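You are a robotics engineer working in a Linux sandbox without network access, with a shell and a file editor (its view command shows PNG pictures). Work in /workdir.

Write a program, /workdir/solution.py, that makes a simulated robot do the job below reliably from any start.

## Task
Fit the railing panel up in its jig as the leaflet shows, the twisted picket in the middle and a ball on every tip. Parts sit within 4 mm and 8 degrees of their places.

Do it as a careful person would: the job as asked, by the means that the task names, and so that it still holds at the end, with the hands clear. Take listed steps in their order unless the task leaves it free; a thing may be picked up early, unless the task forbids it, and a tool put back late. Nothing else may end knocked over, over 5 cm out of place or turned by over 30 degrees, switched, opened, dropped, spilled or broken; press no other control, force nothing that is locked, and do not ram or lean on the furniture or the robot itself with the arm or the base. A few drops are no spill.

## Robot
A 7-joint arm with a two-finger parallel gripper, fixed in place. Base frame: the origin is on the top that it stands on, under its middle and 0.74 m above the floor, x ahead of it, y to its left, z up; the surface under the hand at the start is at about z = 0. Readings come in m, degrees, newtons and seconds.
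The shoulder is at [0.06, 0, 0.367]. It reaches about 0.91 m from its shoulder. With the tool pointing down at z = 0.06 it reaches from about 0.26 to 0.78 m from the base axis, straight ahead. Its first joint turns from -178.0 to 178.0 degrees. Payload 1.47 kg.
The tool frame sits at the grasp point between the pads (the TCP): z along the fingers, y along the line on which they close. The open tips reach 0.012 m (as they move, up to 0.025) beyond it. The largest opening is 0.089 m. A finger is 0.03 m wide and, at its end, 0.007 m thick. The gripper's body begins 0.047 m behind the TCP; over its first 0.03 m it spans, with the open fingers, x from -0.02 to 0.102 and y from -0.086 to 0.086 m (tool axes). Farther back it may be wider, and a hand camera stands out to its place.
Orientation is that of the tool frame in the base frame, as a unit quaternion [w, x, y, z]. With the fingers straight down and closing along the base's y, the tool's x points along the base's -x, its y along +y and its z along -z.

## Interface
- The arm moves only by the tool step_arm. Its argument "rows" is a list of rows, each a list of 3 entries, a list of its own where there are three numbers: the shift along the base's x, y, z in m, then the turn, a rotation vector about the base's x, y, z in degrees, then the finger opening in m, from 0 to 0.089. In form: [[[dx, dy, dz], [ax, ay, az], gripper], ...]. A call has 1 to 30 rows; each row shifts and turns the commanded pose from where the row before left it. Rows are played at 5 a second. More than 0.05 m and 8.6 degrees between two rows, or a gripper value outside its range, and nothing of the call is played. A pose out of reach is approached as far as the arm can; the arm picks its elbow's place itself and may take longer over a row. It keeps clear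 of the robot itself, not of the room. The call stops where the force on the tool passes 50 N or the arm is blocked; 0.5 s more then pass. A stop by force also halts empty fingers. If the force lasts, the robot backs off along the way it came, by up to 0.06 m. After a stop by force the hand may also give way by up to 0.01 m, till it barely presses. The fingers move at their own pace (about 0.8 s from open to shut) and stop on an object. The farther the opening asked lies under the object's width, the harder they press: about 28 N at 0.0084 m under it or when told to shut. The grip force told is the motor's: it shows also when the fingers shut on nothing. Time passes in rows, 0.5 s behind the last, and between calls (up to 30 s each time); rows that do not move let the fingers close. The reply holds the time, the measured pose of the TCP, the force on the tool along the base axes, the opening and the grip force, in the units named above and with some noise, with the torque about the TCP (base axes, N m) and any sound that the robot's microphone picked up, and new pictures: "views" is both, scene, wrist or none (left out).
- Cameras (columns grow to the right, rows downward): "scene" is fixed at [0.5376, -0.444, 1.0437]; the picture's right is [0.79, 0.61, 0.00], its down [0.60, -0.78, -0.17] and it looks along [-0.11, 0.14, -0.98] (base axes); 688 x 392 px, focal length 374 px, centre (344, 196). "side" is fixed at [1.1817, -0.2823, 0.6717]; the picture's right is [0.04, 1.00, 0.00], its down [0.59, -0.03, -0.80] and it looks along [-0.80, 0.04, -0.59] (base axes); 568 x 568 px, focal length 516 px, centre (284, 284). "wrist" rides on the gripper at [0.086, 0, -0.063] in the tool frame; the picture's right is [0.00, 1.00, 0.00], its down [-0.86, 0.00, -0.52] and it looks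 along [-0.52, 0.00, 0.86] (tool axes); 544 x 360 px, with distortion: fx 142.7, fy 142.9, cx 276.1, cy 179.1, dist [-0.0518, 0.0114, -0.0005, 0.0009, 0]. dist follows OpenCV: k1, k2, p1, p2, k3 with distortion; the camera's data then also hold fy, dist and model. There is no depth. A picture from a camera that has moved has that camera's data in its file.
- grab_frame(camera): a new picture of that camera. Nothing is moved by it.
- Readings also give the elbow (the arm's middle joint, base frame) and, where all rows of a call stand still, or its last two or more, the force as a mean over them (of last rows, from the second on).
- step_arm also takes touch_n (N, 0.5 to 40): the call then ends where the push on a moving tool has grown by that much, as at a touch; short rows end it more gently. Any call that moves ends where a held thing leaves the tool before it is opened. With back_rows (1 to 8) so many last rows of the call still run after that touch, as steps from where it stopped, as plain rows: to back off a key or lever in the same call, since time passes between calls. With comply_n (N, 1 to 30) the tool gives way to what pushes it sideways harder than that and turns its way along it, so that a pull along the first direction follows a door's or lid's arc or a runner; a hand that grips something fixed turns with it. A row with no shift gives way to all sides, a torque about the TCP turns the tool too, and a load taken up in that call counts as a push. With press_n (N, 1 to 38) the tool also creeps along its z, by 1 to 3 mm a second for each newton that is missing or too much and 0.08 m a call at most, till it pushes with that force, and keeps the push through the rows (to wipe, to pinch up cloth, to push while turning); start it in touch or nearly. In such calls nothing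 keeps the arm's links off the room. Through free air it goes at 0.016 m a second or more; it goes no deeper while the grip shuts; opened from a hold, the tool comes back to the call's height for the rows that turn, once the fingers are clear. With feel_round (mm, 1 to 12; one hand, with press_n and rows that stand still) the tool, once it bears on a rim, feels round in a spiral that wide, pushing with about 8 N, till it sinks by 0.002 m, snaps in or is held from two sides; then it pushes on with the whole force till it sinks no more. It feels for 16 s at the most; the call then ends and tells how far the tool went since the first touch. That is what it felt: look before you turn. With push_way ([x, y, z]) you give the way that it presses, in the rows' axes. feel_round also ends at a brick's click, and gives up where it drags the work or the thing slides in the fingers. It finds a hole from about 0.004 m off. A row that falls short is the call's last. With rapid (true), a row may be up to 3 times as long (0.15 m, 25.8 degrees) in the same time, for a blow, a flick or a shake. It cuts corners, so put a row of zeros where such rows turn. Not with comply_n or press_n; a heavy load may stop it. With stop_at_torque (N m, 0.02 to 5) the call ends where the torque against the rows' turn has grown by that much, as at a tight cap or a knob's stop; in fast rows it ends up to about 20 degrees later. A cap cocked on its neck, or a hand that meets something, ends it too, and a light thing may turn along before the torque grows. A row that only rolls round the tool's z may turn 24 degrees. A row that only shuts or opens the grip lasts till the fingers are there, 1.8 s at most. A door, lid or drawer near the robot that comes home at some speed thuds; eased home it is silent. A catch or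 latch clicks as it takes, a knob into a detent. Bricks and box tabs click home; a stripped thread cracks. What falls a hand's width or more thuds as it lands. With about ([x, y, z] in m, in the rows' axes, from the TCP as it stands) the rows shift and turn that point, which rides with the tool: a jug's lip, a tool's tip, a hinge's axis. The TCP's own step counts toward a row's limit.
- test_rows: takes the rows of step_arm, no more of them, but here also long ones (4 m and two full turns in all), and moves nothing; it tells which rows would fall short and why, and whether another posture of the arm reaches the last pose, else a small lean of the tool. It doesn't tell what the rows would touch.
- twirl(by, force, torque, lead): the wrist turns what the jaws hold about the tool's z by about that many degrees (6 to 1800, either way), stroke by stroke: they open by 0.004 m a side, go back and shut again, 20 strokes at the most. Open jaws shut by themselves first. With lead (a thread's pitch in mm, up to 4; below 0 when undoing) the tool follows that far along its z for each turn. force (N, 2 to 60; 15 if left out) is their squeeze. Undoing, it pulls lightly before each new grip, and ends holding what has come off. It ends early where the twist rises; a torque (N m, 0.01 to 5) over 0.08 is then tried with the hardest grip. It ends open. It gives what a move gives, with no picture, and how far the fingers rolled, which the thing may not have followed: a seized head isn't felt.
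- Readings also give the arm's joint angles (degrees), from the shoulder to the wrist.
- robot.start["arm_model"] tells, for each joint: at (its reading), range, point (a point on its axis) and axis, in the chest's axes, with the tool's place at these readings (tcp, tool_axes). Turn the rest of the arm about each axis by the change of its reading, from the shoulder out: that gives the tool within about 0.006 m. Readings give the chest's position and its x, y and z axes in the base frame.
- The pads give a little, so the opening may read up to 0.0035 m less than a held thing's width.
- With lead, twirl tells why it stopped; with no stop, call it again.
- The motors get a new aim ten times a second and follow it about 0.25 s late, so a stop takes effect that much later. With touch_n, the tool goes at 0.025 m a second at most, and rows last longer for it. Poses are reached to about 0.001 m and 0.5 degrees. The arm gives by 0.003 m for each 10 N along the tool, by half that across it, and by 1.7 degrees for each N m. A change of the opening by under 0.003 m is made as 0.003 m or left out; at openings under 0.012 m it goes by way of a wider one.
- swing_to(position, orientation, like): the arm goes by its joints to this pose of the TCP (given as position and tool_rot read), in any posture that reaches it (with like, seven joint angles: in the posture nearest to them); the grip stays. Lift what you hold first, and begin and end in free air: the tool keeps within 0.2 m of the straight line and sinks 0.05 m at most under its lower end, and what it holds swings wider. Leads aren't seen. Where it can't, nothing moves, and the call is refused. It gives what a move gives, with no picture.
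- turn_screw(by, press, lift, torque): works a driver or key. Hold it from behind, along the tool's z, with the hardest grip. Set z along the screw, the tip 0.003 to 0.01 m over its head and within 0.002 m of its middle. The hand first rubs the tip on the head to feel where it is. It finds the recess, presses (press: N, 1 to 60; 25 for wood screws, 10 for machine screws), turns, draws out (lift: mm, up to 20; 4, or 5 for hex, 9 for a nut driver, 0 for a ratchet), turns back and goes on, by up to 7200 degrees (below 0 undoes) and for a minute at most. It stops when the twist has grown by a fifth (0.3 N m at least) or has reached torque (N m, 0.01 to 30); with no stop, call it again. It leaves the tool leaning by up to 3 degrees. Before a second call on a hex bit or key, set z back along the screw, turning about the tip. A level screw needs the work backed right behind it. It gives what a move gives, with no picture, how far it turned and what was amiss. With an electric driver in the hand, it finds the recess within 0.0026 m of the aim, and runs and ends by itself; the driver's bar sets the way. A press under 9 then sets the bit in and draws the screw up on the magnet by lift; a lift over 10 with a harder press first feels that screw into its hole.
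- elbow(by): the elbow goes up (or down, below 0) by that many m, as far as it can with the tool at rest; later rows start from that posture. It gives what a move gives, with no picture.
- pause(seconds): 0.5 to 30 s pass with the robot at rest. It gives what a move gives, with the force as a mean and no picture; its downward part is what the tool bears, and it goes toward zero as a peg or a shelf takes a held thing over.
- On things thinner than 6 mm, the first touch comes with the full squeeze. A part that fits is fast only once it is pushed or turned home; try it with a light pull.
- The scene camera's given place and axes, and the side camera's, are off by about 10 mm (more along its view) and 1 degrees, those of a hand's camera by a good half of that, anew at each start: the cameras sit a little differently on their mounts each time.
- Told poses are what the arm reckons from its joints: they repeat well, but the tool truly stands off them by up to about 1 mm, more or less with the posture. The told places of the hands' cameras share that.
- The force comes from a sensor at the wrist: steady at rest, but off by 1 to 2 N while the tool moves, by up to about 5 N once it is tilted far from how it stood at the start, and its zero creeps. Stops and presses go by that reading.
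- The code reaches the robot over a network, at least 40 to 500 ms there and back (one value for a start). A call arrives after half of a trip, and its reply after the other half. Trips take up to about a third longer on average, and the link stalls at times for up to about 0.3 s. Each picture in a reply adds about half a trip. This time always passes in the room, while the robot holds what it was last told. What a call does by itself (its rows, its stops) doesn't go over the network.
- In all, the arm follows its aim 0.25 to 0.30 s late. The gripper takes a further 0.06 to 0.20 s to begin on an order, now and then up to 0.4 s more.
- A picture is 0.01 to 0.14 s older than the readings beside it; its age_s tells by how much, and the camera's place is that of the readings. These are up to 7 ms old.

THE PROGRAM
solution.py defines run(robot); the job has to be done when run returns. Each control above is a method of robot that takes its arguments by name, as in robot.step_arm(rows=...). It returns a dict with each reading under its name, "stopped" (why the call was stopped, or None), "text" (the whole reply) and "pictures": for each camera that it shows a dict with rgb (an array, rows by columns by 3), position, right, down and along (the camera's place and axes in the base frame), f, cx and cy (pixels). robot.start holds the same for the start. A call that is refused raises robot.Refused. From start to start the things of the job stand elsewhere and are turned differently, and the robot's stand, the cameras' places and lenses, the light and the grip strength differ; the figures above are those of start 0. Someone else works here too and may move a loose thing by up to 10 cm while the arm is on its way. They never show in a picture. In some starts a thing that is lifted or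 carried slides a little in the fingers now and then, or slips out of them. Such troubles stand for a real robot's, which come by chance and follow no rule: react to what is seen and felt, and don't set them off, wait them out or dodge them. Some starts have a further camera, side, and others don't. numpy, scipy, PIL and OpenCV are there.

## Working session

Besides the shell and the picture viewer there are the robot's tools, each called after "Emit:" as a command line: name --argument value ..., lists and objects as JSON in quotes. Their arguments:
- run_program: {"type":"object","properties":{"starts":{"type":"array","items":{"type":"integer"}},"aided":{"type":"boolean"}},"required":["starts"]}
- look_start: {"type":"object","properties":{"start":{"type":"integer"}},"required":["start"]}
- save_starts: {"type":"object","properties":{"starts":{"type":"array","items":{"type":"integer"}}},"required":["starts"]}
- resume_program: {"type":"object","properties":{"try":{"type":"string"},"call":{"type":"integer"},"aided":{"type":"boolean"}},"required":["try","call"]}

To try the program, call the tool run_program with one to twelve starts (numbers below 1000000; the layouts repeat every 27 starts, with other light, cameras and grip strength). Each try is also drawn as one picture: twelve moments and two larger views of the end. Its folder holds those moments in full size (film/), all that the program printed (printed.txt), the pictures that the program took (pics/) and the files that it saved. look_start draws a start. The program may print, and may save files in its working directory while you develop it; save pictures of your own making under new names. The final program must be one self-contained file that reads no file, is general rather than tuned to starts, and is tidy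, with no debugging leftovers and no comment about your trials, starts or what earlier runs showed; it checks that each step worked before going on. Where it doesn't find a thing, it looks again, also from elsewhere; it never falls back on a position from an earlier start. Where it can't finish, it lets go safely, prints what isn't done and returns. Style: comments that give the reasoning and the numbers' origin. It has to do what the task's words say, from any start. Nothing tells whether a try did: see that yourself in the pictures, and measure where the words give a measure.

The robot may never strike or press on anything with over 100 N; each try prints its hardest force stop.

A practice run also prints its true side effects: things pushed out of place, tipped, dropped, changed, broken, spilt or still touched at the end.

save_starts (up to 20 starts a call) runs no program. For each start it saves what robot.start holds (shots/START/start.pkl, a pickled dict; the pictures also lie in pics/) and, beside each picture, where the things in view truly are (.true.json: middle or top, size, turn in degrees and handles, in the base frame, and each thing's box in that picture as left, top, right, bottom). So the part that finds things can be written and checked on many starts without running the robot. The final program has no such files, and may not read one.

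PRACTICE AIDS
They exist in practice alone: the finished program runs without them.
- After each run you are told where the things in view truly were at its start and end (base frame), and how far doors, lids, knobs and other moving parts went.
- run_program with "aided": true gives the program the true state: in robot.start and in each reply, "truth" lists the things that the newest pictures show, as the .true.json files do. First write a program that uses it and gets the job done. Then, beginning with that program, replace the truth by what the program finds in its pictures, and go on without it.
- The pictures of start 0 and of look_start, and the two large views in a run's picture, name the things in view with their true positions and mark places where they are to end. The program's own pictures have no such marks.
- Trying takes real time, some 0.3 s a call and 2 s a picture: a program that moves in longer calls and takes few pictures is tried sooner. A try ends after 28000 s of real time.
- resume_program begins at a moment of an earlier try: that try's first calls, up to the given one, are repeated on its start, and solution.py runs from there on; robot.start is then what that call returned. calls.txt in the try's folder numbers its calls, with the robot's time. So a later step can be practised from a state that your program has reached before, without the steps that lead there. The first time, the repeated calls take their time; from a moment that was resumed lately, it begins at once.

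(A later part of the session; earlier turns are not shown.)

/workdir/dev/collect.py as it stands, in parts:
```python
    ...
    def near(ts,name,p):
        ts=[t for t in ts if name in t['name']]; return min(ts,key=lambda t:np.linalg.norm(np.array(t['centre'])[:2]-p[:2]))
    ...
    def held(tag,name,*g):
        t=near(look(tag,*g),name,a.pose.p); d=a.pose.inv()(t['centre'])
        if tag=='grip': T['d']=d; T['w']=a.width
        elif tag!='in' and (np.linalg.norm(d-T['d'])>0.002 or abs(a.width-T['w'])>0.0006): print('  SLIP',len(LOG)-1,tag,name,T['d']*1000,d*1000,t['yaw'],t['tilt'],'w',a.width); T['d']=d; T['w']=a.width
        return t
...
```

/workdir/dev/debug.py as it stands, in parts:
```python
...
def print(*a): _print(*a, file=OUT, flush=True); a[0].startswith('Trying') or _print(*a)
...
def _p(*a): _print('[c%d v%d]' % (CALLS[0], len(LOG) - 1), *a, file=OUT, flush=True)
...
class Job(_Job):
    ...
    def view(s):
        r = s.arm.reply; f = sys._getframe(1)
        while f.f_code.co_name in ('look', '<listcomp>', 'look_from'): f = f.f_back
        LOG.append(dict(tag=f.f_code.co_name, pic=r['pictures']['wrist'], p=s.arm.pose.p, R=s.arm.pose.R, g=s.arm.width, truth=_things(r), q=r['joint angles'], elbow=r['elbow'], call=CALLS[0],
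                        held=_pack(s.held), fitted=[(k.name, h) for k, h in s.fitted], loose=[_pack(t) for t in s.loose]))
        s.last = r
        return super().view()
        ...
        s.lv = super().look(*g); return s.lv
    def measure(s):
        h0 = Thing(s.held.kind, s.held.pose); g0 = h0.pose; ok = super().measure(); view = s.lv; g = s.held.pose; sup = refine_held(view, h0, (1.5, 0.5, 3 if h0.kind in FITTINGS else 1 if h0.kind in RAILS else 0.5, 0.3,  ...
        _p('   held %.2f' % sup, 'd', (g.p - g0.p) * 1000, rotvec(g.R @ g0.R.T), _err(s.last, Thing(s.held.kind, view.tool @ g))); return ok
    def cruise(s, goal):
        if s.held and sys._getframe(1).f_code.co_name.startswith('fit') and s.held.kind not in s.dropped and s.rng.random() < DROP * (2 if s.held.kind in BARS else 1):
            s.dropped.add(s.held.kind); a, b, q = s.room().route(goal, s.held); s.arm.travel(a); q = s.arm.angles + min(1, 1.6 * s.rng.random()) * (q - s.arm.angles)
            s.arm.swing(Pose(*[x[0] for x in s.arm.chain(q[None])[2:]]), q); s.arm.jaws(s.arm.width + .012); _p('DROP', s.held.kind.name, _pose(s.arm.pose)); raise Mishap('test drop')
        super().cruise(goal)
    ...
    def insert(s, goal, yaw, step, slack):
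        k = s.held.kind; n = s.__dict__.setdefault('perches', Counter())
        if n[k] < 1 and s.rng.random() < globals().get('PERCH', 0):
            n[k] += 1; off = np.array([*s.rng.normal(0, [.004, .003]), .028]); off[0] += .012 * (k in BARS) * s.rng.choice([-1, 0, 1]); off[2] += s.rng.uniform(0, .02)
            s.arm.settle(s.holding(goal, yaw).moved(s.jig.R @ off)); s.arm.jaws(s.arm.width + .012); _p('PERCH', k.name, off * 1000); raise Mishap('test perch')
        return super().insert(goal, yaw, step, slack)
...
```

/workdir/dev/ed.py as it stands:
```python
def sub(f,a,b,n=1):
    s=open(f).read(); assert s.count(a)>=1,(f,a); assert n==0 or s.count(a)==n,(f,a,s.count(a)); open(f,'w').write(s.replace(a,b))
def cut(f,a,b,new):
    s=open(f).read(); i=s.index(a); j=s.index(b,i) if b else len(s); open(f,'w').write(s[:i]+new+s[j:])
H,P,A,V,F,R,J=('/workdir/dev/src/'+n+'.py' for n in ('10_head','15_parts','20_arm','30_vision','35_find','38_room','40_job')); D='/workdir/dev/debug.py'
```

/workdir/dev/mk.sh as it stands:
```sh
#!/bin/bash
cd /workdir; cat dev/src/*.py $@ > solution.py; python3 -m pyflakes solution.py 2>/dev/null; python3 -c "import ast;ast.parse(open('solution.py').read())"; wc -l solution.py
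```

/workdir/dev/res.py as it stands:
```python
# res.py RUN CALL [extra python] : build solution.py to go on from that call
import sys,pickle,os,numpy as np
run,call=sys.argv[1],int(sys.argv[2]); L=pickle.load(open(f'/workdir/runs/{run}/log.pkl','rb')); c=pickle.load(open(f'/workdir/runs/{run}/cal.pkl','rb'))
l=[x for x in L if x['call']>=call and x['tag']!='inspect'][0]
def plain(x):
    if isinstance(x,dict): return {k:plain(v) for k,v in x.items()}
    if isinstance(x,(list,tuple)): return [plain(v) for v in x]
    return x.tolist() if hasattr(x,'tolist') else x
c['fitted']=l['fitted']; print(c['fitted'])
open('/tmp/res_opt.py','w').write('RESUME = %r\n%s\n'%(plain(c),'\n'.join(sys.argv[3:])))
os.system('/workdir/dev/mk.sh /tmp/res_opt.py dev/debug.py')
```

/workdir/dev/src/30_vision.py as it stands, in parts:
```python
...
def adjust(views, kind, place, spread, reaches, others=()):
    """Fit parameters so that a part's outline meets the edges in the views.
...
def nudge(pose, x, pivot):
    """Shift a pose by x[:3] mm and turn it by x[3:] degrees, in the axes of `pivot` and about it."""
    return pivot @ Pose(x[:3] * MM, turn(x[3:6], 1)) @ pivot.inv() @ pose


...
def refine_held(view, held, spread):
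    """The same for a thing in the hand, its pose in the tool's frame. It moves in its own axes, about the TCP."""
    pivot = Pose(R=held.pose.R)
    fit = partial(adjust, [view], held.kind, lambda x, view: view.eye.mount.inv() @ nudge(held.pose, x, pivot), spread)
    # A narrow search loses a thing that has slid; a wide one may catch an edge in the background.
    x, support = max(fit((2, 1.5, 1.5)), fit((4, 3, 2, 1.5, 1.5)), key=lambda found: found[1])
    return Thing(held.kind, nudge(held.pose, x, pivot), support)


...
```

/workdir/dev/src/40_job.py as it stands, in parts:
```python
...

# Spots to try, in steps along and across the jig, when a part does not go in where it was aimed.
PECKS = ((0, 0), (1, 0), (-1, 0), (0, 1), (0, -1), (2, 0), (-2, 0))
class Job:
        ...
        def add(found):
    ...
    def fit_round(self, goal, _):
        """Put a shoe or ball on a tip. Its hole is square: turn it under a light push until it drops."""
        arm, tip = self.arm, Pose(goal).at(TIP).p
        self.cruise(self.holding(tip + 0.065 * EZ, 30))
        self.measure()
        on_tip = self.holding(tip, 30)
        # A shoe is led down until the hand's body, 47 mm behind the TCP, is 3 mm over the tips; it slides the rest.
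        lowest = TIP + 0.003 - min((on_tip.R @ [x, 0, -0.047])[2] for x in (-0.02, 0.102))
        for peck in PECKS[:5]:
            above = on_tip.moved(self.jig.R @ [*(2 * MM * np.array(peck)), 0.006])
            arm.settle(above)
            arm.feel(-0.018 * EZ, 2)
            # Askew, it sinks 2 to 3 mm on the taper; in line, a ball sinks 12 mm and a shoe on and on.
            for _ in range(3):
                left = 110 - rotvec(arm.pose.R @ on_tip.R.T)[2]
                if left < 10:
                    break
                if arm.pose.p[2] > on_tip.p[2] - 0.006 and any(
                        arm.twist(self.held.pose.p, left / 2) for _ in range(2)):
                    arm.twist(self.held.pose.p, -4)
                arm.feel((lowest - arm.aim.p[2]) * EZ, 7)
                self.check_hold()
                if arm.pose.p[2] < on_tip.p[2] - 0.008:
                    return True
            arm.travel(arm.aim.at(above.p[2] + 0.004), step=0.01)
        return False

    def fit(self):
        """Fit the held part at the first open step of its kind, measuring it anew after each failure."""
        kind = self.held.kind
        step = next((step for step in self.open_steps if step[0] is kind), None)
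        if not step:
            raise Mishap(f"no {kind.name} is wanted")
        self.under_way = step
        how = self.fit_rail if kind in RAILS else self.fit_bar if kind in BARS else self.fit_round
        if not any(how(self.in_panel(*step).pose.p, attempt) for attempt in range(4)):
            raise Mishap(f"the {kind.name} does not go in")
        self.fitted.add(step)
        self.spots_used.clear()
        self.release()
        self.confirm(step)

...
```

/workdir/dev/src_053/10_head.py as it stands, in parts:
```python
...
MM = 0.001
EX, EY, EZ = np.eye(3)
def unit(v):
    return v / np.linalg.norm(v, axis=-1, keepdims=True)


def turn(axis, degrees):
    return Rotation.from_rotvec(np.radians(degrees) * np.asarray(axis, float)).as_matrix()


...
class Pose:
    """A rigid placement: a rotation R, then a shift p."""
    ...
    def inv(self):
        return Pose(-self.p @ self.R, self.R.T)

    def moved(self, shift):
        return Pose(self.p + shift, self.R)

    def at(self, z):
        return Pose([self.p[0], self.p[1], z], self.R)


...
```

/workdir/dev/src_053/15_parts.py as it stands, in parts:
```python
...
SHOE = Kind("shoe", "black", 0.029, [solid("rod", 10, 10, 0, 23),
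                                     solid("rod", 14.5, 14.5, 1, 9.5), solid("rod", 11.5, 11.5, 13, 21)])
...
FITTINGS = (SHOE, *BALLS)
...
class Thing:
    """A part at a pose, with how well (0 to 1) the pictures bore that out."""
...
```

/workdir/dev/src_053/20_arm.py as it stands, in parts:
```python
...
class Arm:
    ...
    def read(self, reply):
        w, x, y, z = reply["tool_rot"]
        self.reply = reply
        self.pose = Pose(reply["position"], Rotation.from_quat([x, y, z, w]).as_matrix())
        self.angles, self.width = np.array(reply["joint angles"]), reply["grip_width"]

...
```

```bash
cd /workdir/dev; export OMP_NUM_THREADS=1; python3 - <<'E'
import sys; sys.path.insert(0,'/workdir/dev')
from ed import *
sub(V,'''    pivot = Pose(R=held.pose.R)
    fit = partial(adjust, [view], held.kind, lambda x, view: view.eye.mount.inv() @ nudge(held.pose, x, pivot), spread)
    # A narrow search loses a thing that has slid; a wide one may catch an edge in the background.
    x, support = max(fit((2, 1.5, 1.5)), fit((4, 3, 2, 1.5, 1.5)), key=lambda found: found[1])
    return Thing(held.kind, nudge(held.pose, x, pivot), support)
''','''    def fit(sunk, reaches=(2, 1.5, 1.5)):
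        nudged = partial(nudge, held.pose @ Pose(-sunk * EZ), pivot=Pose(R=held.pose.R))
        x, support = adjust([view], held.kind, lambda x, view: view.eye.mount.inv() @ nudged(x), spread, reaches)
        return Thing(held.kind, nudged(x), support)

    # Where it was, slid down, and anywhere near. A wide search may catch edges in the background, so it comes last.
    found = [*map(fit, (0, 0.004, 0.008) if held.kind in FITTINGS else (0,)), fit(0, (4, 3, 2, 1.5, 1.5))]
    return max(found, key=lambda thing: thing.score - 0.015 * found.index(thing))
''')
sub(J,'''        for peck in PECKS[:5]:
            above = on_tip.moved(self.jig.R @ [*(2 * MM * np.array(peck)), 0.006])
''','''        for peck in PECKS:  # Along the camera's view, of which the picture tells least, and across it.
            above = on_tip.moved(self.jig.R @ turn(EZ, 30) @ [*(2 * MM * np.array(peck)), 0.006])
''')
sub(J,'''                if arm.pose.p[2] < on_tip.p[2] - 0.008:
                    return True
''','''                if arm.pose.p[2] < on_tip.p[2] - 0.008:
                    return True
                on_tip = on_tip.at(max(on_tip.p[2], arm.pose.p[2]))  # It may sit lower in the jaws than it seemed.
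''')
sub(J,"# Spots to try, in steps along and across the jig, when","# Spots to try, in steps lengthways and sideways, when")
s=open('debug.py').read()
s=s.replace('''    def measure(s):
        h0 =''','''    def measure(s):
        ok = s._measure(); K = globals().get('SKEW')
        if K and s.held.kind in FITTINGS and s.__dict__.get('skewed') is not s.held:
            s.skewed = s.held; k = K.pop(0); K.append(k); s.held.pose = s.held.pose.moved(k * MM * unit(s.eye.mount.p - s.held.middle)); _p('SKEW', k)
        return ok
    def _measure(s):
        h0 =''')
open('debug.py','w').write(s)
E
grep -n "def fit_round" -A32 src/40_job.py; sed -n 266,269p ../runs/058_start239/joints.txt | cut -c1-80; grep -n " 70[0-9]\.[0-9] s" ../runs/058_start239/calls.txt; python3 res.py 058_start239 267 "SKEW=[5,-5,7,-6,4,-4,6]"
```

```text
471:    def fit_round(self, goal, _):
472-        """Put a shoe or ball on a tip. Its hole is square: turn it under a light push until it drops."""
473-        arm, tip = self.arm, Pose(goal).at(TIP).p
474-        self.cruise(self.holding(tip + 0.065 * EZ, 30))
475-        self.measure()
476-        on_tip = self.holding(tip, 30)
477-        # A shoe is led down until the hand's body, 47 mm behind the TCP, is 3 mm over the tips; it slides the rest.
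478-        lowest = TIP + 0.003 - min((on_tip.R @ [x, 0, -0.047])[2] for x in (-0.02, 0.102))
479-        for peck in PECKS:  # Along the camera's view, of which the picture tells least, and across it.
480-            above = on_tip.moved(self.jig.R @ turn(EZ, 30) @ [*(2 * MM * np.array(peck)), 0.006])
481-            arm.settle(above)
482-            arm.feel(-0.018 * EZ, 2)
483-            # Askew, it sinks 2 to 3 mm on the taper; in line, a ball sinks 12 mm and a shoe on and on.
484-            for _ in range(3):
485-                left = 110 - rotvec(arm.pose.R @ on_tip.R.T)[2]
486-                if left < 10:
487-                    break
488-                if arm.pose.p[2] > on_tip.p[2] - 0.006 and any(
489-                        arm.twist(self.held.pose.p, left / 2) for _ in range(2)):
490-                    arm.twist(self.held.pose.p, -4)
491-                arm.feel((lowest - arm.aim.p[2]) * EZ, 7)
492-                self.check_hold()
493-                if arm.pose.p[2] < on_tip.p[2] - 0.008:
494-                    return True
495-                on_tip = on_tip.at(max(on_tip.p[2], arm.pose.p[2]))  # It may sit lower in the jaws than it seemed.
496-            arm.travel(arm.aim.at(above.p[2] + 0.004), step=0.01)
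497-        return False
498-
499-    def fit(self):
500-        """Fit the held part at the first open step of its kind, measuring it anew after each failure."""
501-        kind = self.held.kind
502-        step = next((step for step in self.open_steps if step[0] is kind), None)
503-        if not step:
266 swing_to 700.8 [ 496 -264  270] [-34  11   3 114  -1  56  59] [-3  0  3  0 -
267 step_arm 701.9 [ 495 -264  270] [-34  11   3 114  -1  56  60]  g59.7 F [-0.1
268 step_arm 703.5 [ 495 -264  270] [-34  11   3 114  -1  56  60]  g45.6 F [0.1 
269 swing_to 705.6 [ 571 -364  270] [-35  34  -1  80   1  66  -3] [ 0  0 -1  0  
328:328 700.8 s swing_to
329:329 701.9 s step_arm
330:330 703.5 s step_arm
331:331 705.6 s swing_to
332:332 707.2 s step_arm
333:333 708.5 s step_arm
2158 solution.py
[('tube rail', 0), ('plain picket', 1), ('plain picket', -1), ('end post', 2), ('twisted picket', 0), ('end post', -2)]
```

Emit:
resume_program --try "058_start239" --call 329 --aided true

```text
start 239: the program ran to its end; ended at 1822 s after 481 calls; force stops 0; side effects: none; picture: runs/060_start239/film.png
truly, at the start (base frame, m): punched tube rail middle [0.466, -0.34, 0.01], turned 2.0 degrees; punched flat rail middle [0.518, -0.423, 0.016], turned 2.0 degrees; end post middle [0.17, -0.374, 0.098], turned 0.0 degrees; end post middle [0.17, -0.324, 0.098], turned 0.0 degrees; plain picket middle [0.17, -0.274, 0.094], turned 0.0 degrees; twisted picket middle [0.17, -0.224, 0.094], turned 0.0 degrees; plain picket middle [0.17, -0.174, 0.094], turned 0.0 degrees; cast picket shoe middle [0.655, -0.365, 0.012], turned -1.0 degrees; cast picket shoe middle [0.771, -0.364, 0.012], turned 12.0 degrees; large ball finial middle [0.671, -0.311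, 0.026], turned -15.0 degrees; small ball finial middle [0.636, -0.201, 0.02], turned -28.0 degrees; small ball finial middle [0.723, -0.224, 0.02], turned 25.0 degrees; small ball finial middle [0.829, -0.211, 0.012], turned 61.0 degrees; large ball finial middle [0.78, -0.294, 0.026], turned -22.0 degrees
truly, at the end (base frame, m): punched tube rail middle [0.43, -0.264, 0.018], turned 0.0 degrees; punched flat rail middle [0.518, -0.423, 0.016], turned 3.0 degrees; end post middle [0.3, -0.264, 0.098], turned 0.0 degrees; end post middle [0.559, -0.264, 0.098], turned 0.0 degrees; plain picket middle [0.495, -0.264, 0.098], turned 1.0 degrees; twisted picket middle [0.429, -0.264, 0.098], turned 0.0 degrees; plain picket middle [0.364, -0.264, 0.098], turned 0.0 degrees; cast picket shoe middle [0.24, 0.257, 0.014], turned -106.0 degrees; cast picket shoe middle [0.495, -0.264, 0.04], turned -89.0 degrees; large ball finial middle [0.671, -0.311, 0.026], turned -15.0 degrees; small ball finial middle [0.636, -0.201, 0.02], turned -28.0 degrees; small ball finial middle [0.723, -0.224, 0.02], turned 25.0 degrees; small ball finial middle [0.61, -0.104, 0.02], turned 98.0 degrees; large ball finial middle [0.55, -0.165, 0.026], turned 7.0 degrees
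Stopped: the next part is nowhere to be seen
Not fitted: shoe, flat rail, large ball, large ball, small ball, small ball, small ball
```

```bash
cd /workdir/dev; cut -c1-160 ../runs/060_start239/dbg.txt | grep -v "track\|NOT IN" | sed -n 1,70p
```

```text
[c19 v7] ROUND 20s kept 0 of 0; missing 0; flat [ 518 -424  16] 0.84; shoe[ 570 -364  12] 1.00; shoe[ 656 -364  11] 1.00; small[ 609 -104  29] 1.00; small[ 636 
[c19 v7] FETCH t=740 shoe[ 570 -364  12] 1.00 cost 0 [ 570 -364   25] y147 l0
[c28 v10]    width 28.9
[c32 v11]    held 0.96 d [-0.1 -0.   0. ] [ 0.  -1.5 -0. ] err[1.1 0.7 0.6] tilt 0
[c32 v11] SKEW 5
[c40 v11]    fit_round (0, 0) dz -0.6 [ 493 -262  209] y138 l2
[c49 v11]    fit_round (1, 0) dz 2.1 [ 494 -261  212] y138 l2
[c59 v11]    fit_round (-1, 0) dz -66.0 [ 497 -262  146] y56 l2
[c64 v12]    inplace 0.84 shoe [-0.   1.   0.1]
[c64 v12] FETCH t=865 shoe[ 656 -364  11] 1.00 cost 4 [ 656 -364   24] y106 l0
[c73 v15]    width 28.9
[c79 v16]    held 0.94 d [-0.6 -0.  -0.5] [ 0.  -2.5  0. ] err[ 0.9  0.5 -0.6] tilt 0
[c79 v16] SKEW -5
[c84 v16]    fit_round (0, 0) dz -4.6 [ 370 -267  212] y138 l2
[c91 v16]    fit_round (1, 0) dz -6.3 [ 370 -266  211] y138 l3
[c99 v16]    fit_round (-1, 0) dz -6.2 [ 368 -268  211] y138 l3
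[c107 v16]    fit_round (0, 1) dz -6.3 [ 368 -265  211] y138 l2
[c114 v16]    fit_round (0, -1) dz -7.3 [ 369 -269  210] y138 l3
[c119 v16]    fit_round (2, 0) dz -8.3 [ 366 -264  209] y30 l2
[c120 v16] TEXT step_arm heard: thud
Trying again: the shoe is not in its place
[c143 v22] INSPECT shoe -1 out None [([0.494, -0.264, 0.04], 0)]
[c161 v30] ROUND 2s kept 6 of 6; missing 0; shoe[ 388 -401  11](z-1.00 h-90) 0.92
[c161 v30] FETCH t=1081 shoe[ 388 -401  11](z-1.00 h-90) 0.92 cost 128 [ 388 -401   24] y104 l0
[c161 v30] RAKE [ 397 -400   51] y240 l20
[c193 v40] ROUND 2s kept 6 of 6; missing 0; shoe[ 329 -371  14] 0.94
[c193 v40] FETCH t=1149 shoe[ 329 -371  14] 0.94 cost 0 [ 329 -371   27] y132 l0
Trying again: the shoe rests otherwise than it seemed
[c198 v42] FETCH t=1160 shoe[ 329 -370  14](z-1.00 h-90) 1.00 cost 6 [ 320 -372   31] y192 l50
[c208 v45]    width 28.4
[c213 v45]    set_down  dz 39.6 [ 300 -379   69] y210 l-15
[c215 v45]    set_down  dz 3.6 [ 300 -379   33] y210 l-15
[c217 v45] LAID 0s shoe[ 290 -384  14](z-0.10 h-150) 1.00
[c217 v45] FETCH t=1193 shoe[ 290 -384  14](z-0.10 h-150) 1.00 cost 0 [ 286 -387   27] y210 l55
[c225 v48]    width 28.4
[c230 v48]    set_down  dz 40.1 [ 260 -400   66] y210 l-15
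[c232 v48]    set_down  dz 2.7 [ 259 -399   28] y210 l-15
[c234 v48] LAID 0s shoe[ 256 -401  12] 1.00
[c234 v48] FETCH t=1222 shoe[ 256 -401  12] 1.00 cost 0 [ 256 -401   25] y123 l0
[c241 v51]    width 28.9
[c245 v52]    held 0.95 d [-0.8 -0.  -0.5] [ 0.  -2.8  0. ] err[0.7 0.1 0. ] tilt 0
[c245 v52] SKEW 7
[c250 v52]    fit_round (0, 0) dz 2.0 [ 361 -262  210] y138 l3
[c257 v52]    fit_round (1, 0) dz -0.6 [ 363 -260  210] y138 l3
[c264 v52]    fit_round (-1, 0) dz -1.1 [ 360 -261  209] y138 l3
[c270 v52]    fit_round (0, 1) dz -1.2 [ 360 -260  209] y138 l4
[c277 v52]    fit_round (0, -1) dz -1.3 [ 363 -262  209] y138 l4
[c286 v52]    fit_round (2, 0) dz -0.9 [ 365 -259  209] y138 l3
[c294 v52]    fit_round (-2, 0) dz -1.6 [ 360 -263  209] y138 l3
[c298 v53]    held 0.70 d [ 3.9  0.  -2. ] [-0.  12.1  0. ] err[-7.7 -4.6  6.6] tilt 23
[c303 v53]    fit_round (0, 0) dz 2.1 [ 362 -261  210] y138 l-8
[c311 v53]    fit_round (1, 0) dz -0.1 [ 364 -260  210] y138 l-9
[c320 v53]    fit_round (-1, 0) dz -0.2 [ 360 -262  210] y138 l-9
[c327 v53]    fit_round (0, 1) dz -0.3 [ 361 -259  210] y138 l-8
[c334 v53]    fit_round (0, -1) dz -0.4 [ 363 -263  209] y138 l-8
[c343 v53]    fit_round (2, 0) dz -1.1 [ 365 -259  209] y138 l-9
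[c349 v53]    fit_round (-2, 0) dz -1.4 [ 358 -264  208] y138 l-8
[c353 v54]    held 0.69 d [ 2.5 -0.  -0.8] [-0.   5.4 -0. ] err[-10.3  -6.7   4.1] tilt 18
[c358 v54]    fit_round (0, 0) dz -0.1 [ 361 -261  208] y138 l-14
[c365 v54]    fit_round (1, 0) dz -1.5 [ 363 -260  206] y138 l-14
[c372 v54]    fit_round (-1, 0) dz -2.2 [ 359 -262  206] y138 l-14
[c380 v54]    fit_round (0, 1) dz -36.9 [ 359 -259  171] y138 l-15
[c381 v54] TEXT step_arm heard: thud
Trying again: the shoe is not in its place
[c404 v60] INSPECT shoe -1 out None [([0.495, -0.264, 0.04], 0)]
[c423 v68] ROUND 1s kept 6 of 6; missing 1; 
[c423 v68]    UNSEEN cast picket shoe [0.24, 0.257, 0.014] -106.0 102
[c441 v76] ROUND 1s kept 6 of 6; missing 1; 
[c441 v76]    UNSEEN cast picket shoe [0.24, 0.257, 0.014] -106.0 102
[c460 v84] ROUND 1s kept 6 of 6; missing 1; 
```

```bash
cd /workdir/dev; export OMP_NUM_THREADS=1; cat > t86.py <<'E'
import glob,re,numpy as np,collections
seqs=collections.defaultdict(list)
for f in sorted(glob.glob('/workdir/runs/0[3-5]*/dbg.txt')):
    run=f.split('/')[3]
    if int(run[:3])<34: continue
    k=None; cur=[]
    for l in open(f):
        m=re.search(r'FETCH t=\d+ (\w+)',l)
        if m: k=m.group(1); cur=[]
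        m=re.search(r'fit_round \((.*?)\) dz (\S+)',l)
        if m: cur.append((m.group(1),float(m.group(2))))
        if 'held' in l and cur and 'Trying' not in l: cur.append('M')
        if cur and ('inplace' in l or 'NOT IN' in l or 'Trying' in l):
            seqs[k].append((run,cur,'inplace' in l)); cur=[]
for k,s in seqs.items():
    print(k,len(s),'last dz pct',np.percentile([x[1][-1][1] for x in s],[0,5,25,50,75,95,100]).round(1))
    for x in s:
        if len({c[0] for c in x[1]})>1 or not x[2] or (k=='shoe' and x[1][-1][1]>-50): print('   ',x[0],x[2],' '.join(c if c=='M' else '(%s)%.0f'%c for c in x[1])[:150].replace(', ',','))
E
python3 t86.py
```

```text
shoe 104 last dz pct [-70.8 -69.7 -68.7 -67.6 -66.2 -64.5 -49.8]
    035_start36 True (0,0)-50
    052_start234 True (0,0)-0 (1,0)-68
    052_start235 True (0,0)-0 (1,0)-66
large 99 last dz pct [-14.7 -12.5 -11.1 -10.4 -10.   -9.2  -8.1]
    038_start80 True (0,0)2 (0,0)1 (0,0)-7 (1,0)-8 (1,0)-8 (1,0)-8 (-1,0)-3 (-1,0)-8 (-1,0)-8 (0,1)1 (0,1)0 (0,1)1 (0,-1)-8
    042_start157 True (0,0)-6 (0,0)-6 (0,0)-6 (1,0)-6 (1,0)-6 (1,0)-6 (-1,0)-6 (-1,0)-6 (-1,0)-6 (0,1)-6 (0,1)-6 (0,1)-6 (0,-1)-6 (0,-1)-6 (0,-1)-6 M (0,0)-
    058_start239 True (0,0)3 (1,0)3 (-1,0)3 (0,1)-4 (0,1)-6 (0,1)-6 (0,-1)-3 (0,-1)-7 (0,-1)-7 M (0,0)3 (1,0)1 (1,0)2 (-1,0)3 (0,1)-6 (0,1)-6 (0,1)-6 (0,-1
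small 143 last dz pct [-14.4 -11.8 -11.  -10.5 -10.2  -9.4  -9. ]
```

```bash
cd /workdir/dev; export OMP_NUM_THREADS=1; python3 - <<'E'
import sys; sys.path.insert(0,'/workdir/dev')
from ed import *
sub(J,"        for peck in PECKS:  # Along the camera's view, of which the picture tells least, and across it.\n","        for peck in PECKS[:5]:  # First along the camera's view, of which the picture tells least.\n")
sub(J,"if arm.pose.p[2] < on_tip.p[2] - 0.008:","if arm.pose.p[2] < on_tip.p[2] - (0.025 if self.held.kind is SHOE else 0.008):")
sub(J,'''        """Fit the held part at the first open step of its kind, measuring it anew after each failure."""
''','''        """Fit the held part at the first open step of its kind, measuring it anew after each failure.

        A shoe or ball that misses gets tilted in the jaws: it goes back on the table, which squares it up.
        """
''')
sub(J,"for attempt in range(4)):","for attempt in range(1 if kind in FITTINGS else 4)):")
s=open('debug.py').read()
s=s.replace("s.skewed = s.held; k = K.pop(0); K.append(k);","s.skewed = s.held; n = s.__dict__.setdefault('sk', set()); k = 0 if s.under_way in n else K.pop(0); n.add(s.under_way);")
open('debug.py','w').write(s)
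E
python3 res.py 058_start239 267 "SKEW=[7,-5,7,-6,5,-4,-7,0,0]"
```

```text
2161 solution.py
[('tube rail', 0), ('plain picket', 1), ('plain picket', -1), ('end post', 2), ('twisted picket', 0), ('end post', -2)]
```

Emit:
resume_program --try "058_start239" --call 329 --aided true

```text
start 239: the program ran to its end; ended at 2036 s after 593 calls; force stops 0; side effects: none; picture: runs/061_start239/film.png
truly, at the start (base frame, m): punched tube rail middle [0.466, -0.34, 0.01], turned 2.0 degrees; punched flat rail middle [0.518, -0.423, 0.016], turned 2.0 degrees; end post middle [0.17, -0.374, 0.098], turned 0.0 degrees; end post middle [0.17, -0.324, 0.098], turned 0.0 degrees; plain picket middle [0.17, -0.274, 0.094], turned 0.0 degrees; twisted picket middle [0.17, -0.224, 0.094], turned 0.0 degrees; plain picket middle [0.17, -0.174, 0.094], turned 0.0 degrees; cast picket shoe middle [0.655, -0.365, 0.012], turned -1.0 degrees; cast picket shoe middle [0.771, -0.364, 0.012], turned 12.0 degrees; large ball finial middle [0.671, -0.311, 0.026], turned -15.0 degrees; small ball finial middle [0.636, -0.201, 0.02], turned -28.0 degrees; small ball finial middle [0.723, -0.224, 0.02], turned 25.0 degrees; small ball finial middle [0.829, -0.211, 0.012], turned 61.0 degrees; large ball finial middle [0.78, -0.294, 0.026], turned -22.0 degrees
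truly, at the end (base frame, m): punched tube rail middle [0.43, -0.264, 0.018], turned 0.0 degrees; punched flat rail middle [0.43, -0.265, 0.172], turned 0.0 degrees; end post middle [0.3, -0.264, 0.098], turned 1.0 degrees; end post middle [0.56, -0.265, 0.098], turned 0.0 degrees; plain picket middle [0.495, -0.264, 0.098], turned 0.0 degrees; twisted picket middle [0.43, -0.264, 0.098], turned 0.0 degrees; plain picket middle [0.365, -0.264, 0.098], turned 0.0 degrees; cast picket shoe middle [0.365, -0.264, 0.04], turned -90.0 degrees; cast picket shoe middle [0.495, -0.264, 0.04], turned -90.0 degrees; large ball finial middle [0.56, -0.264, 0.202], turned -89.0 degrees; small ball finial middle [0.43, -0.265, 0.196], turned -88.0 degrees; small ball finial middle [0.495, -0.265, 0.196], turned 0.0 degrees; small ball finial middle [0.365, -0.265, 0.196], turned 2.0 degrees; large ball finial middle [0.3, -0.265, 0.202], turned -89.0 degrees
The panel is fitted up.
```

```bash
cd /workdir && cat dev/mk.sh && ls dev/src && dev/mk.sh && wc -l solution.py && awk 'length>120' solution.py | wc -l && grep -n -i -E "debug|resume|truth|pickle|open\(|imwrite|start [0-9]|trial" solution.py | head -20
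```

```text
#!/bin/bash
cd /workdir; cat dev/src/*.py $@ > solution.py; python3 -m pyflakes solution.py 2>/dev/null; python3 -c "import ast;ast.parse(open('solution.py').read())"; wc -l solution.py
10_head.py
15_parts.py
20_arm.py
30_vision.py
35_find.py
38_room.py
40_job.py
2018 solution.py
2018 solution.py
0
```

```bash
cd /workdir && cp solution.py dev/final_062.py && sed -n 1,420p solution.py
```

```text
"""Fit up the railing panel in its jig, in the order of the leaflet."""

from collections import Counter, namedtuple
from functools import cached_property, lru_cache, partial
from itertools import cycle, product

import cv2
import numpy as np
from scipy.ndimage import gaussian_filter1d
from scipy.spatial.transform import Rotation

MM = 0.001
EX, EY, EZ = np.eye(3)


def unit(v):
    return v / np.linalg.norm(v, axis=-1, keepdims=True)


def turn(axis, degrees):
    return Rotation.from_rotvec(np.radians(degrees) * np.asarray(axis, float)).as_matrix()


def rotvec(R):
    """The rotation vector of a matrix, in degrees."""
    return Rotation.from_matrix(R).as_rotvec(degrees=True)


def heading(v):
    return np.degrees(np.arctan2(v[1], v[0]))


def wrap(angle, period=360.0):
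    return (angle + period / 2) % period - period / 2


class Pose:
    """A rigid placement: a rotation R, then a shift p."""

    def __init__(self, p=(0, 0, 0), R=np.eye(3)):
        self.p, self.R = np.array(p, float), np.array(R, float)

    def __matmul__(self, other):
        return Pose(self.p + self.R @ other.p, self.R @ other.R)

    def __call__(self, points):
        return self.p + np.asarray(points, float) @ self.R.T

    def inv(self):
        return Pose(-self.p @ self.R, self.R.T)

    def moved(self, shift):
        return Pose(self.p + shift, self.R)

    def at(self, z):
        return Pose([self.p[0], self.p[1], z], self.R)


def hand(yaw, lean=0.0):
    """Tool axes for fingers that point down, with the camera facing the heading `yaw`.

    A positive lean swings the finger tips towards the camera's side, which raises the camera.
    """
    return turn(EZ, yaw) @ turn(EY, lean) @ np.diag([-1.0, 1.0, -1.0])


class Mishap(Exception):
    """A step did not work out; the caller looks again and decides how to go on."""


class Misjudged(Mishap):
    """A closer look has changed the plan. Nothing has been touched."""


# --------------------------------------------------------------------------------------------
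# The parts. Sizes in mm, measured in close pictures and by the grip.
# --------------------------------------------------------------------------------------------

Solid = namedtuple("Solid", "shape middle half")  # shape: box, rod (along z), ball or hole


class Kind:
    """A sort of part: its colour, its width between the jaws and the solids that make it up."""

    def __init__(self, name, colour, width, solids):
        self.name, self.colour, self.width, self.solids = name, colour, width, solids


def solid(shape, half_x, half_y, bottom, top, x=0.0):
    return Solid(shape, np.array([x, 0, (bottom + top) / 2]) * MM,
                 np.array([half_x, half_y, (top - bottom) / 2]) * MM)


def rail_kind(name, width, height):
    holes = [solid("hole", 6, 6, height / 2 - 2, height / 2, x=65 * i) for i in range(-2, 3)]
    return Kind(name, "steel", width * MM,
                [solid("box", 150, width / 2, -height / 2, height / 2)] + holes)


def bar_kind(name, colour, width, *waist):
    # Both ends taper from 12 to 7 mm square over their last 4 mm.
    return Kind(name, colour, width * MM,
                [solid("box", 6, 6, -86, 86), solid("box", 3.5, 3.5, -90, 90), *waist])


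def ball_kind(name, colour, radius, centre):
    return Kind(name, colour, 2 * radius * MM,
                [solid("ball", radius, radius, centre - radius, centre + radius),
                 solid("rod", 12, 12, 0, 12), solid("rod", 8.5, 8.5, 12, 20)])


# Rails lie along their x and bars along their z, both about their middles.
# Shoes and balls have their origin in the middle of the face that they stand on.
JIG = Kind("jig", "blue", 0.08, [solid("box", 180, 40, 0, 8)])
TUBE = rail_kind("tube rail", 30, 20)
FLAT = rail_kind("flat rail", 25, 8)
POST = bar_kind("end post", "iron", 20, solid("box", 10, 10, -70, 70))
PLAIN = bar_kind("plain picket", "iron", 12)
TWISTED = bar_kind("twisted picket", "bright iron", 16, solid("rod", 7.5, 7.5, -58, 58))
SHOE = Kind("shoe", "black", 0.029, [solid("rod", 10, 10, 0, 23),
                                     solid("rod", 14.5, 14.5, 1, 9.5), solid("rod", 11.5, 11.5, 13, 21)])
LARGE = ball_kind("large ball", "silver", 18, 34)
SMALL = ball_kind("small ball", "gold", 12, 29)
RAILS, BARS, BALLS = (TUBE, FLAT), (POST, PLAIN, TWISTED), (LARGE, SMALL)
FITTINGS = (SHOE, *BALLS)


def alike(kind):
    """The two sorts of picket are sought as one."""
    return PLAIN if kind is TWISTED else kind


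PITCH = 65 * MM  # from hole to hole
# Heights over the table in the finished panel.
JIG_TOP, TUBE_TOP, FLAT_TOP, TIP = 0.008, 0.028, 0.176, 0.188


def surface(part):
    """Points that span a solid, at most about 15 mm apart."""
    if part.shape in ("box", "hole"):
        points = list(product(*(np.linspace(-1, 1, 2 + int(h / 0.008)) for h in part.half)))
    else:
        levels = np.linspace(-1, 1, 9 if part.shape == "ball" else 2)
        radii = np.sqrt(1 - levels ** 2) if part.shape == "ball" else np.ones(2)
        points = [turn(EZ, angle) @ [r, 0, z] for r, z in zip(radii, levels) for angle in range(0, 360, 30)]
    return part.middle + part.half * np.array(points)


SURFACES = {kind.name: [surface(part) for part in kind.solids] for kind in (JIG, *RAILS, *BARS, *FITTINGS)}


class Thing:
    """A part at a pose, with how well (0 to 1) the pictures bore that out."""

    def __init__(self, kind, pose, score=1.0):
        self.kind, self.pose, self.score = kind, pose, score

    @property
    def middle(self):
        return self.pose(self.kind.solids[0].middle)

    @property
    def points(self):
        return self.pose(np.vstack(SURFACES[self.kind.name]))

    @property
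    def bulk(self):
        """The middle of the box round it."""
        return (self.points.min(0) + self.points.max(0)) / 2

    @property
    def upright(self):
        """Within 15 degrees of the way it is fitted; the jaws square up that much."""
        return self.pose.R[2, 2] > 0.966

    @property
    def on_end(self):
        return abs(self.axis[2]) > 0.8

    @property
    def on_edge(self):
        return self.kind in RAILS and abs(self.pose.R[2, 1]) > 0.8

    @property
    def axis(self):
        """The direction of its length."""
        return self.pose.R[:, 0 if self.kind in RAILS else 2]

    def line(self, count):
        """Points from end to end of a rail or bar."""
        return self.middle + np.linspace(-1, 1, count)[:, None] * max(self.kind.solids[0].half) * self.axis

    def distance(self, point):
        return np.linalg.norm(self.points - point, axis=1).min()

    def meets(self, point):
        """Whether the point lies within 4 mm of the box round its first solid."""
        _, middle, half = self.kind.solids[0]
        return np.all(np.abs(self.pose.inv()(point) - middle) < half + 0.004)


def resting(kind, spot, R):
    """A part with those axes that rests on a level face, the middle of its first solid over that spot."""
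    pose = Pose(spot - R @ kind.solids[0].middle, R)
    return Thing(kind, pose.moved((spot[2] - Thing(kind, pose).points[:, 2].min()) * EZ))


def laid_along(kind, middle, axis, roll=0):
    """A rail or bar along that line, rolled from level by so many degrees, but not sunk into the table."""
    across = unit(np.cross(EZ, axis))
    R = np.column_stack([axis, across, np.cross(axis, across)]) @ turn(EX, roll) @ turn(EY, 90 * (kind in BARS))
    return Thing(kind, Pose(middle - min(Thing(kind, Pose(middle, R)).points[:, 2].min(), 0) * EZ, R))


def lying(kind, direction):
    """Axes of a shoe or ball on its side, its foot towards that heading."""
    # The large ball's sphere is 6 mm thicker than its collar, 34 mm along, which raises it by 10 degrees.
    # A shoe rests on its flange alone, or 12 degrees farther over with its head down too.
    return turn(EZ, direction) @ turn(EY, {LARGE: -80, SMALL: -90, SHOE: -96}[kind])


def rests(kind):
    """The ways a shoe or ball can rest: standing, on its side or, a shoe only, on its head."""
    return [np.eye(3), *(lying(kind, direction) for direction in range(0, 360, 45))] + [turn(EX, 180)] * (kind is SHOE)


# --------------------------------------------------------------------------------------------
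# Moving
# --------------------------------------------------------------------------------------------

def tip_reach(opening):
    """How far the finger tips lie beyond the TCP: 24.5 mm shut, 12 mm wide open."""
    return 0.0245 - 1.58 * opening ** 2


def between(start, goal, step, pace):
    """Poses from start to goal, both included, at most `step` m and `pace` degrees apart."""
    shift, spin = goal.p - start.p, rotvec(goal.R @ start.R.T)
    count = int(np.ceil(max(np.linalg.norm(shift) / step, np.linalg.norm(spin) / pace, 1e-6)))
    return [Pose(start.p + t * shift, turn(spin, t) @ start.R) for t in np.linspace(0, 1, count + 1)]


class Arm:
    """Moves in absolute poses: short ways by rows, long ways by the joints.

    Over long rows the robot lets its elbow drift sideways, as far as the wall. So the posture at the
    end of every long move is worked out here, with the elbow up.
    """

    # How firmly each joint is kept at its first guess: the third turns the elbow, the fifth the forearm.
    STIFFNESS = np.array([0, 0, 2e-3, 0, 1e-4, 0, 0])

    def __init__(self, robot):
        self.robot = robot
        self.read(robot.start)
        self.aim = self.first_pose = self.pose
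        self.opening = min(self.width, 0.089)
        model = robot.start["arm_model"]
        self.joints = list(zip(np.add(robot.start["chest position"], model["point"]),
                               unit(np.array(model["axis"])), model["at"]))
        self.least, self.most = np.array(model["range"]).T
        # The elbow is straight at 23 degrees; 34 leave 3 mm of reach. Bent farther than this, elbow and
        # wrist bring the hand close to the arm. Near the last joint's stop, rows swing the elbow out.
        self.least[3:], self.most[3:] = (34, -130, -65, -170), (168, 130, 150, 170)

    def read(self, reply):
        w, x, y, z = reply["tool_rot"]
        self.reply = reply
        self.pose = Pose(reply["position"], Rotation.from_quat([x, y, z, w]).as_matrix())
        self.angles, self.width = np.array(reply["joint angles"]), reply["grip_width"]

    @property
    def holds(self):
        """The jaws have stopped well short of the opening asked."""
        return self.width > self.opening + 0.003

    def chain(self, postures):
        """For rows of joint angles: a point on each joint's axis, those axes, the TCP and the tool's axes."""
        p, R, points, axes = np.zeros((len(postures), 3)), np.eye(3), [], []
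        for (point, axis, first), angles in zip(self.joints, postures.T):
            points.append(p + R @ point)
            R = R @ turn(axis, angles[:, None] - first)
            axes.append(R @ axis)
            p = points[-1] - R @ point
        return np.stack(points, 1), np.stack(axes, 1), p + R @ self.first_pose.p, R @ self.first_pose.R

    def postures(self, poses, like=None):
        """Joint angles for each pose, near `like` or else with the elbow up. Out of reach, the elbow is straight."""
        tcp, tool = np.array([pose.p for pose in poses]), np.array([pose.R for pose in poses])
        if like is None:  # Face the wrist, 0.27 m behind the TCP, and bend as for work on the table.
            azimuth = heading((tcp - 0.27 * tool[:, :, 2]).T)
            like = np.tile([0.0, 20, 0, 110, 0, 45, 0], (len(poses), 1))
            like[:, 0], like[:, 6] = azimuth, wrap(azimuth - heading(tool[:, :, 1].T) - 90)
        angles = np.broadcast_to(like, (len(poses), 7)).copy()
        for _ in range(25):  # Damped Newton steps, in which 0.3 m count as much as a radian.
            points, axes, p, R = self.chain(angles)
            slopes = np.dstack([np.cross(axes, p[:, None] - points) / 0.3, axes])
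            miss = np.hstack([np.degrees(tcp - p) / 0.3, rotvec(tool @ R.transpose(0, 2, 1))])
            step = np.linalg.solve(slopes @ slopes.transpose(0, 2, 1) + np.diag(self.STIFFNESS + 1e-3),
                                   slopes @ miss[..., None] - (self.STIFFNESS * (angles - like))[..., None])[..., 0]
            angles += step / np.maximum(np.abs(step).max(1, keepdims=True) / 20, 1)
            angles[:, 3] = np.maximum(angles[:, 3], 25)
            if np.abs(step).max() < 0.3:
                break
        angles[np.abs(miss).max(1) > 1, 3] = 23
        angles[:, 6] = wrap(angles[:, 6])
        return angles

    def leeway(self, postures):
        """How many degrees each posture is from the nearest end of a joint's range."""
        return np.minimum(postures - self.least, self.most - postures).min(1)

    def drawn_in(self, pose, like=None):
        """The pose, moved towards the base as far as it takes to be well within reach."""
        poses = [pose.moved(-k * unit(pose.p * [1, 1, 0])) for k in np.arange(0, 0.2, 0.004)]
        return poses[np.argmax(self.postures(poses, like)[:, 3] > self.least[3] + 7)]

    def go(self, *goals, step=0.035, pace=8.0, rest=0, views="none", **options):
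        """Pass through the poses, then stand for `rest` rows. Returns why it stopped, or None."""
        rows = []
        for goal in goals:
            poses, self.aim = between(self.aim, goal, step, pace), goal
            rows += [[(b.p - a.p).tolist(), rotvec(b.R @ a.R.T).tolist(), self.opening]
                     for a, b in zip(poses, poses[1:])]
        rows += [[[0, 0, 0], [0, 0, 0], self.opening]] * rest
        while rows:
            batch, rows = rows[:30], rows[30:]
            self.read(self.robot.step_arm(rows=batch, views="none" if rows else views, **options))
            stopped = self.reply["stopped"] or next((key for key in self.reply if "out of reach" in key), None)
            if stopped:
                self.aim = self.pose
                return stopped
        return None

    def travel(self, *goals, **options):
        """A move through free air: any stop is a mishap."""
        stopped = self.go(*goals, **options)
        if stopped:
            raise Mishap(stopped)

    def rise(self, z, **options):
        """Go up to that height, and in towards the base if the reach calls for it."""
        self.travel(self.drawn_in(self.aim.at(max(z, self.aim.p[2])), self.angles), **options)

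    def swing(self, goal, posture=None, stride=45):
        """Go by the joints, all in step; in strides, so that the robot has no other way to choose."""
        posture = self.postures([goal])[0] if posture is None else posture
        way = np.linspace(self.angles, posture, 2 + int(np.abs(posture - self.angles)[:6].max() / stride))[1:]
        for pose, like in zip([*map(Pose, *self.chain(way)[2:])][:-1] + [goal], way):
            x, y, z, w = Rotation.from_matrix(pose.R).as_quat()
            try:
                self.read(self.robot.swing_to(position=pose.p.tolist(), orientation=[w, x, y, z], like=like.tolist()))
            except self.robot.Refused as refusal:
                raise Mishap(refusal) from None
            self.aim = self.pose if self.reply["stopped"] else pose
            if self.reply["stopped"]:
                raise Mishap(self.reply["stopped"])

    def follow(self, poses):
        """Go by the joints through poses that lie close together."""
        for pose in poses:
            self.swing(pose, self.postures([pose], self.angles)[0])

    def settle(self, goal):
        """Reach a pose closely: the joints stick by up to 1 mm, so aim off by what is missing."""
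        self.travel(goal, rest=2)
        for _ in range(3):
            miss, skew = (goal.p - self.pose.p) * [1, 1, 0], goal.R @ self.pose.R.T
            if np.linalg.norm(miss) < 0.5 * MM and np.linalg.norm(rotvec(skew)) < 0.4:
                break
            self.travel(Pose(self.aim.p + miss, skew @ self.aim.R), rest=2)

    def feel(self, shift, force, step=2 * MM, **options):
        """Shift the tool until it meets that force. Returns True if it did."""
        return bool(self.go(self.aim.moved(shift), step=step, touch_n=force, **options))

    def twist(self, point, degrees):
        """Turn about the vertical through a point of the tool, pushing down with 3 N. Returns True if it jams."""
        rows = [[[0, 0, 0], [0, 0, 2 * int(np.sign(degrees))], self.opening]] * int(abs(degrees) / 2)
        jam = {"stop_at_torque": 0.06} if degrees > 0 else {}
        self.read(self.robot.step_arm(rows=rows, about=(self.pose.R @ point * [1, 1, 0]).tolist(),
                                      press_n=3, push_way=[0, 0, -1], **jam))
        self.aim = self.pose
        return bool(self.reply["stopped"])

    def jaws(self, opening, **options):
        self.opening = float(np.clip(opening, 0, 0.089))
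        self.go(rest=4, **options)


# --------------------------------------------------------------------------------------------
# Seeing
# --------------------------------------------------------------------------------------------

def ramp(x, zero, one):
    return np.clip((x - zero) / (one - zero), 0, 1)


def blur(image, sigma):
    return cv2.GaussianBlur(image.astype(np.float32), (0, 0), sigma)


def sample(image, uv, how=cv2.INTER_LINEAR):
    """The image at pixel places given as an array of rows by columns by 2."""
    return cv2.remap(image, uv.astype(np.float32), None, how)


def told_pose(picture):
    axes = np.array([picture["right"], picture["down"], picture["along"]]).T
    return Pose(picture["position"], Rotation.from_matrix(axes).as_matrix())


class Picture:
    """A picture of any camera, taken at its word."""

    def __init__(self, picture):
        self.data = picture
        self.rgb = blur(picture["rgb"], 0.6)
        self.clear = np.ones(self.rgb.shape[:2], np.float32)
```

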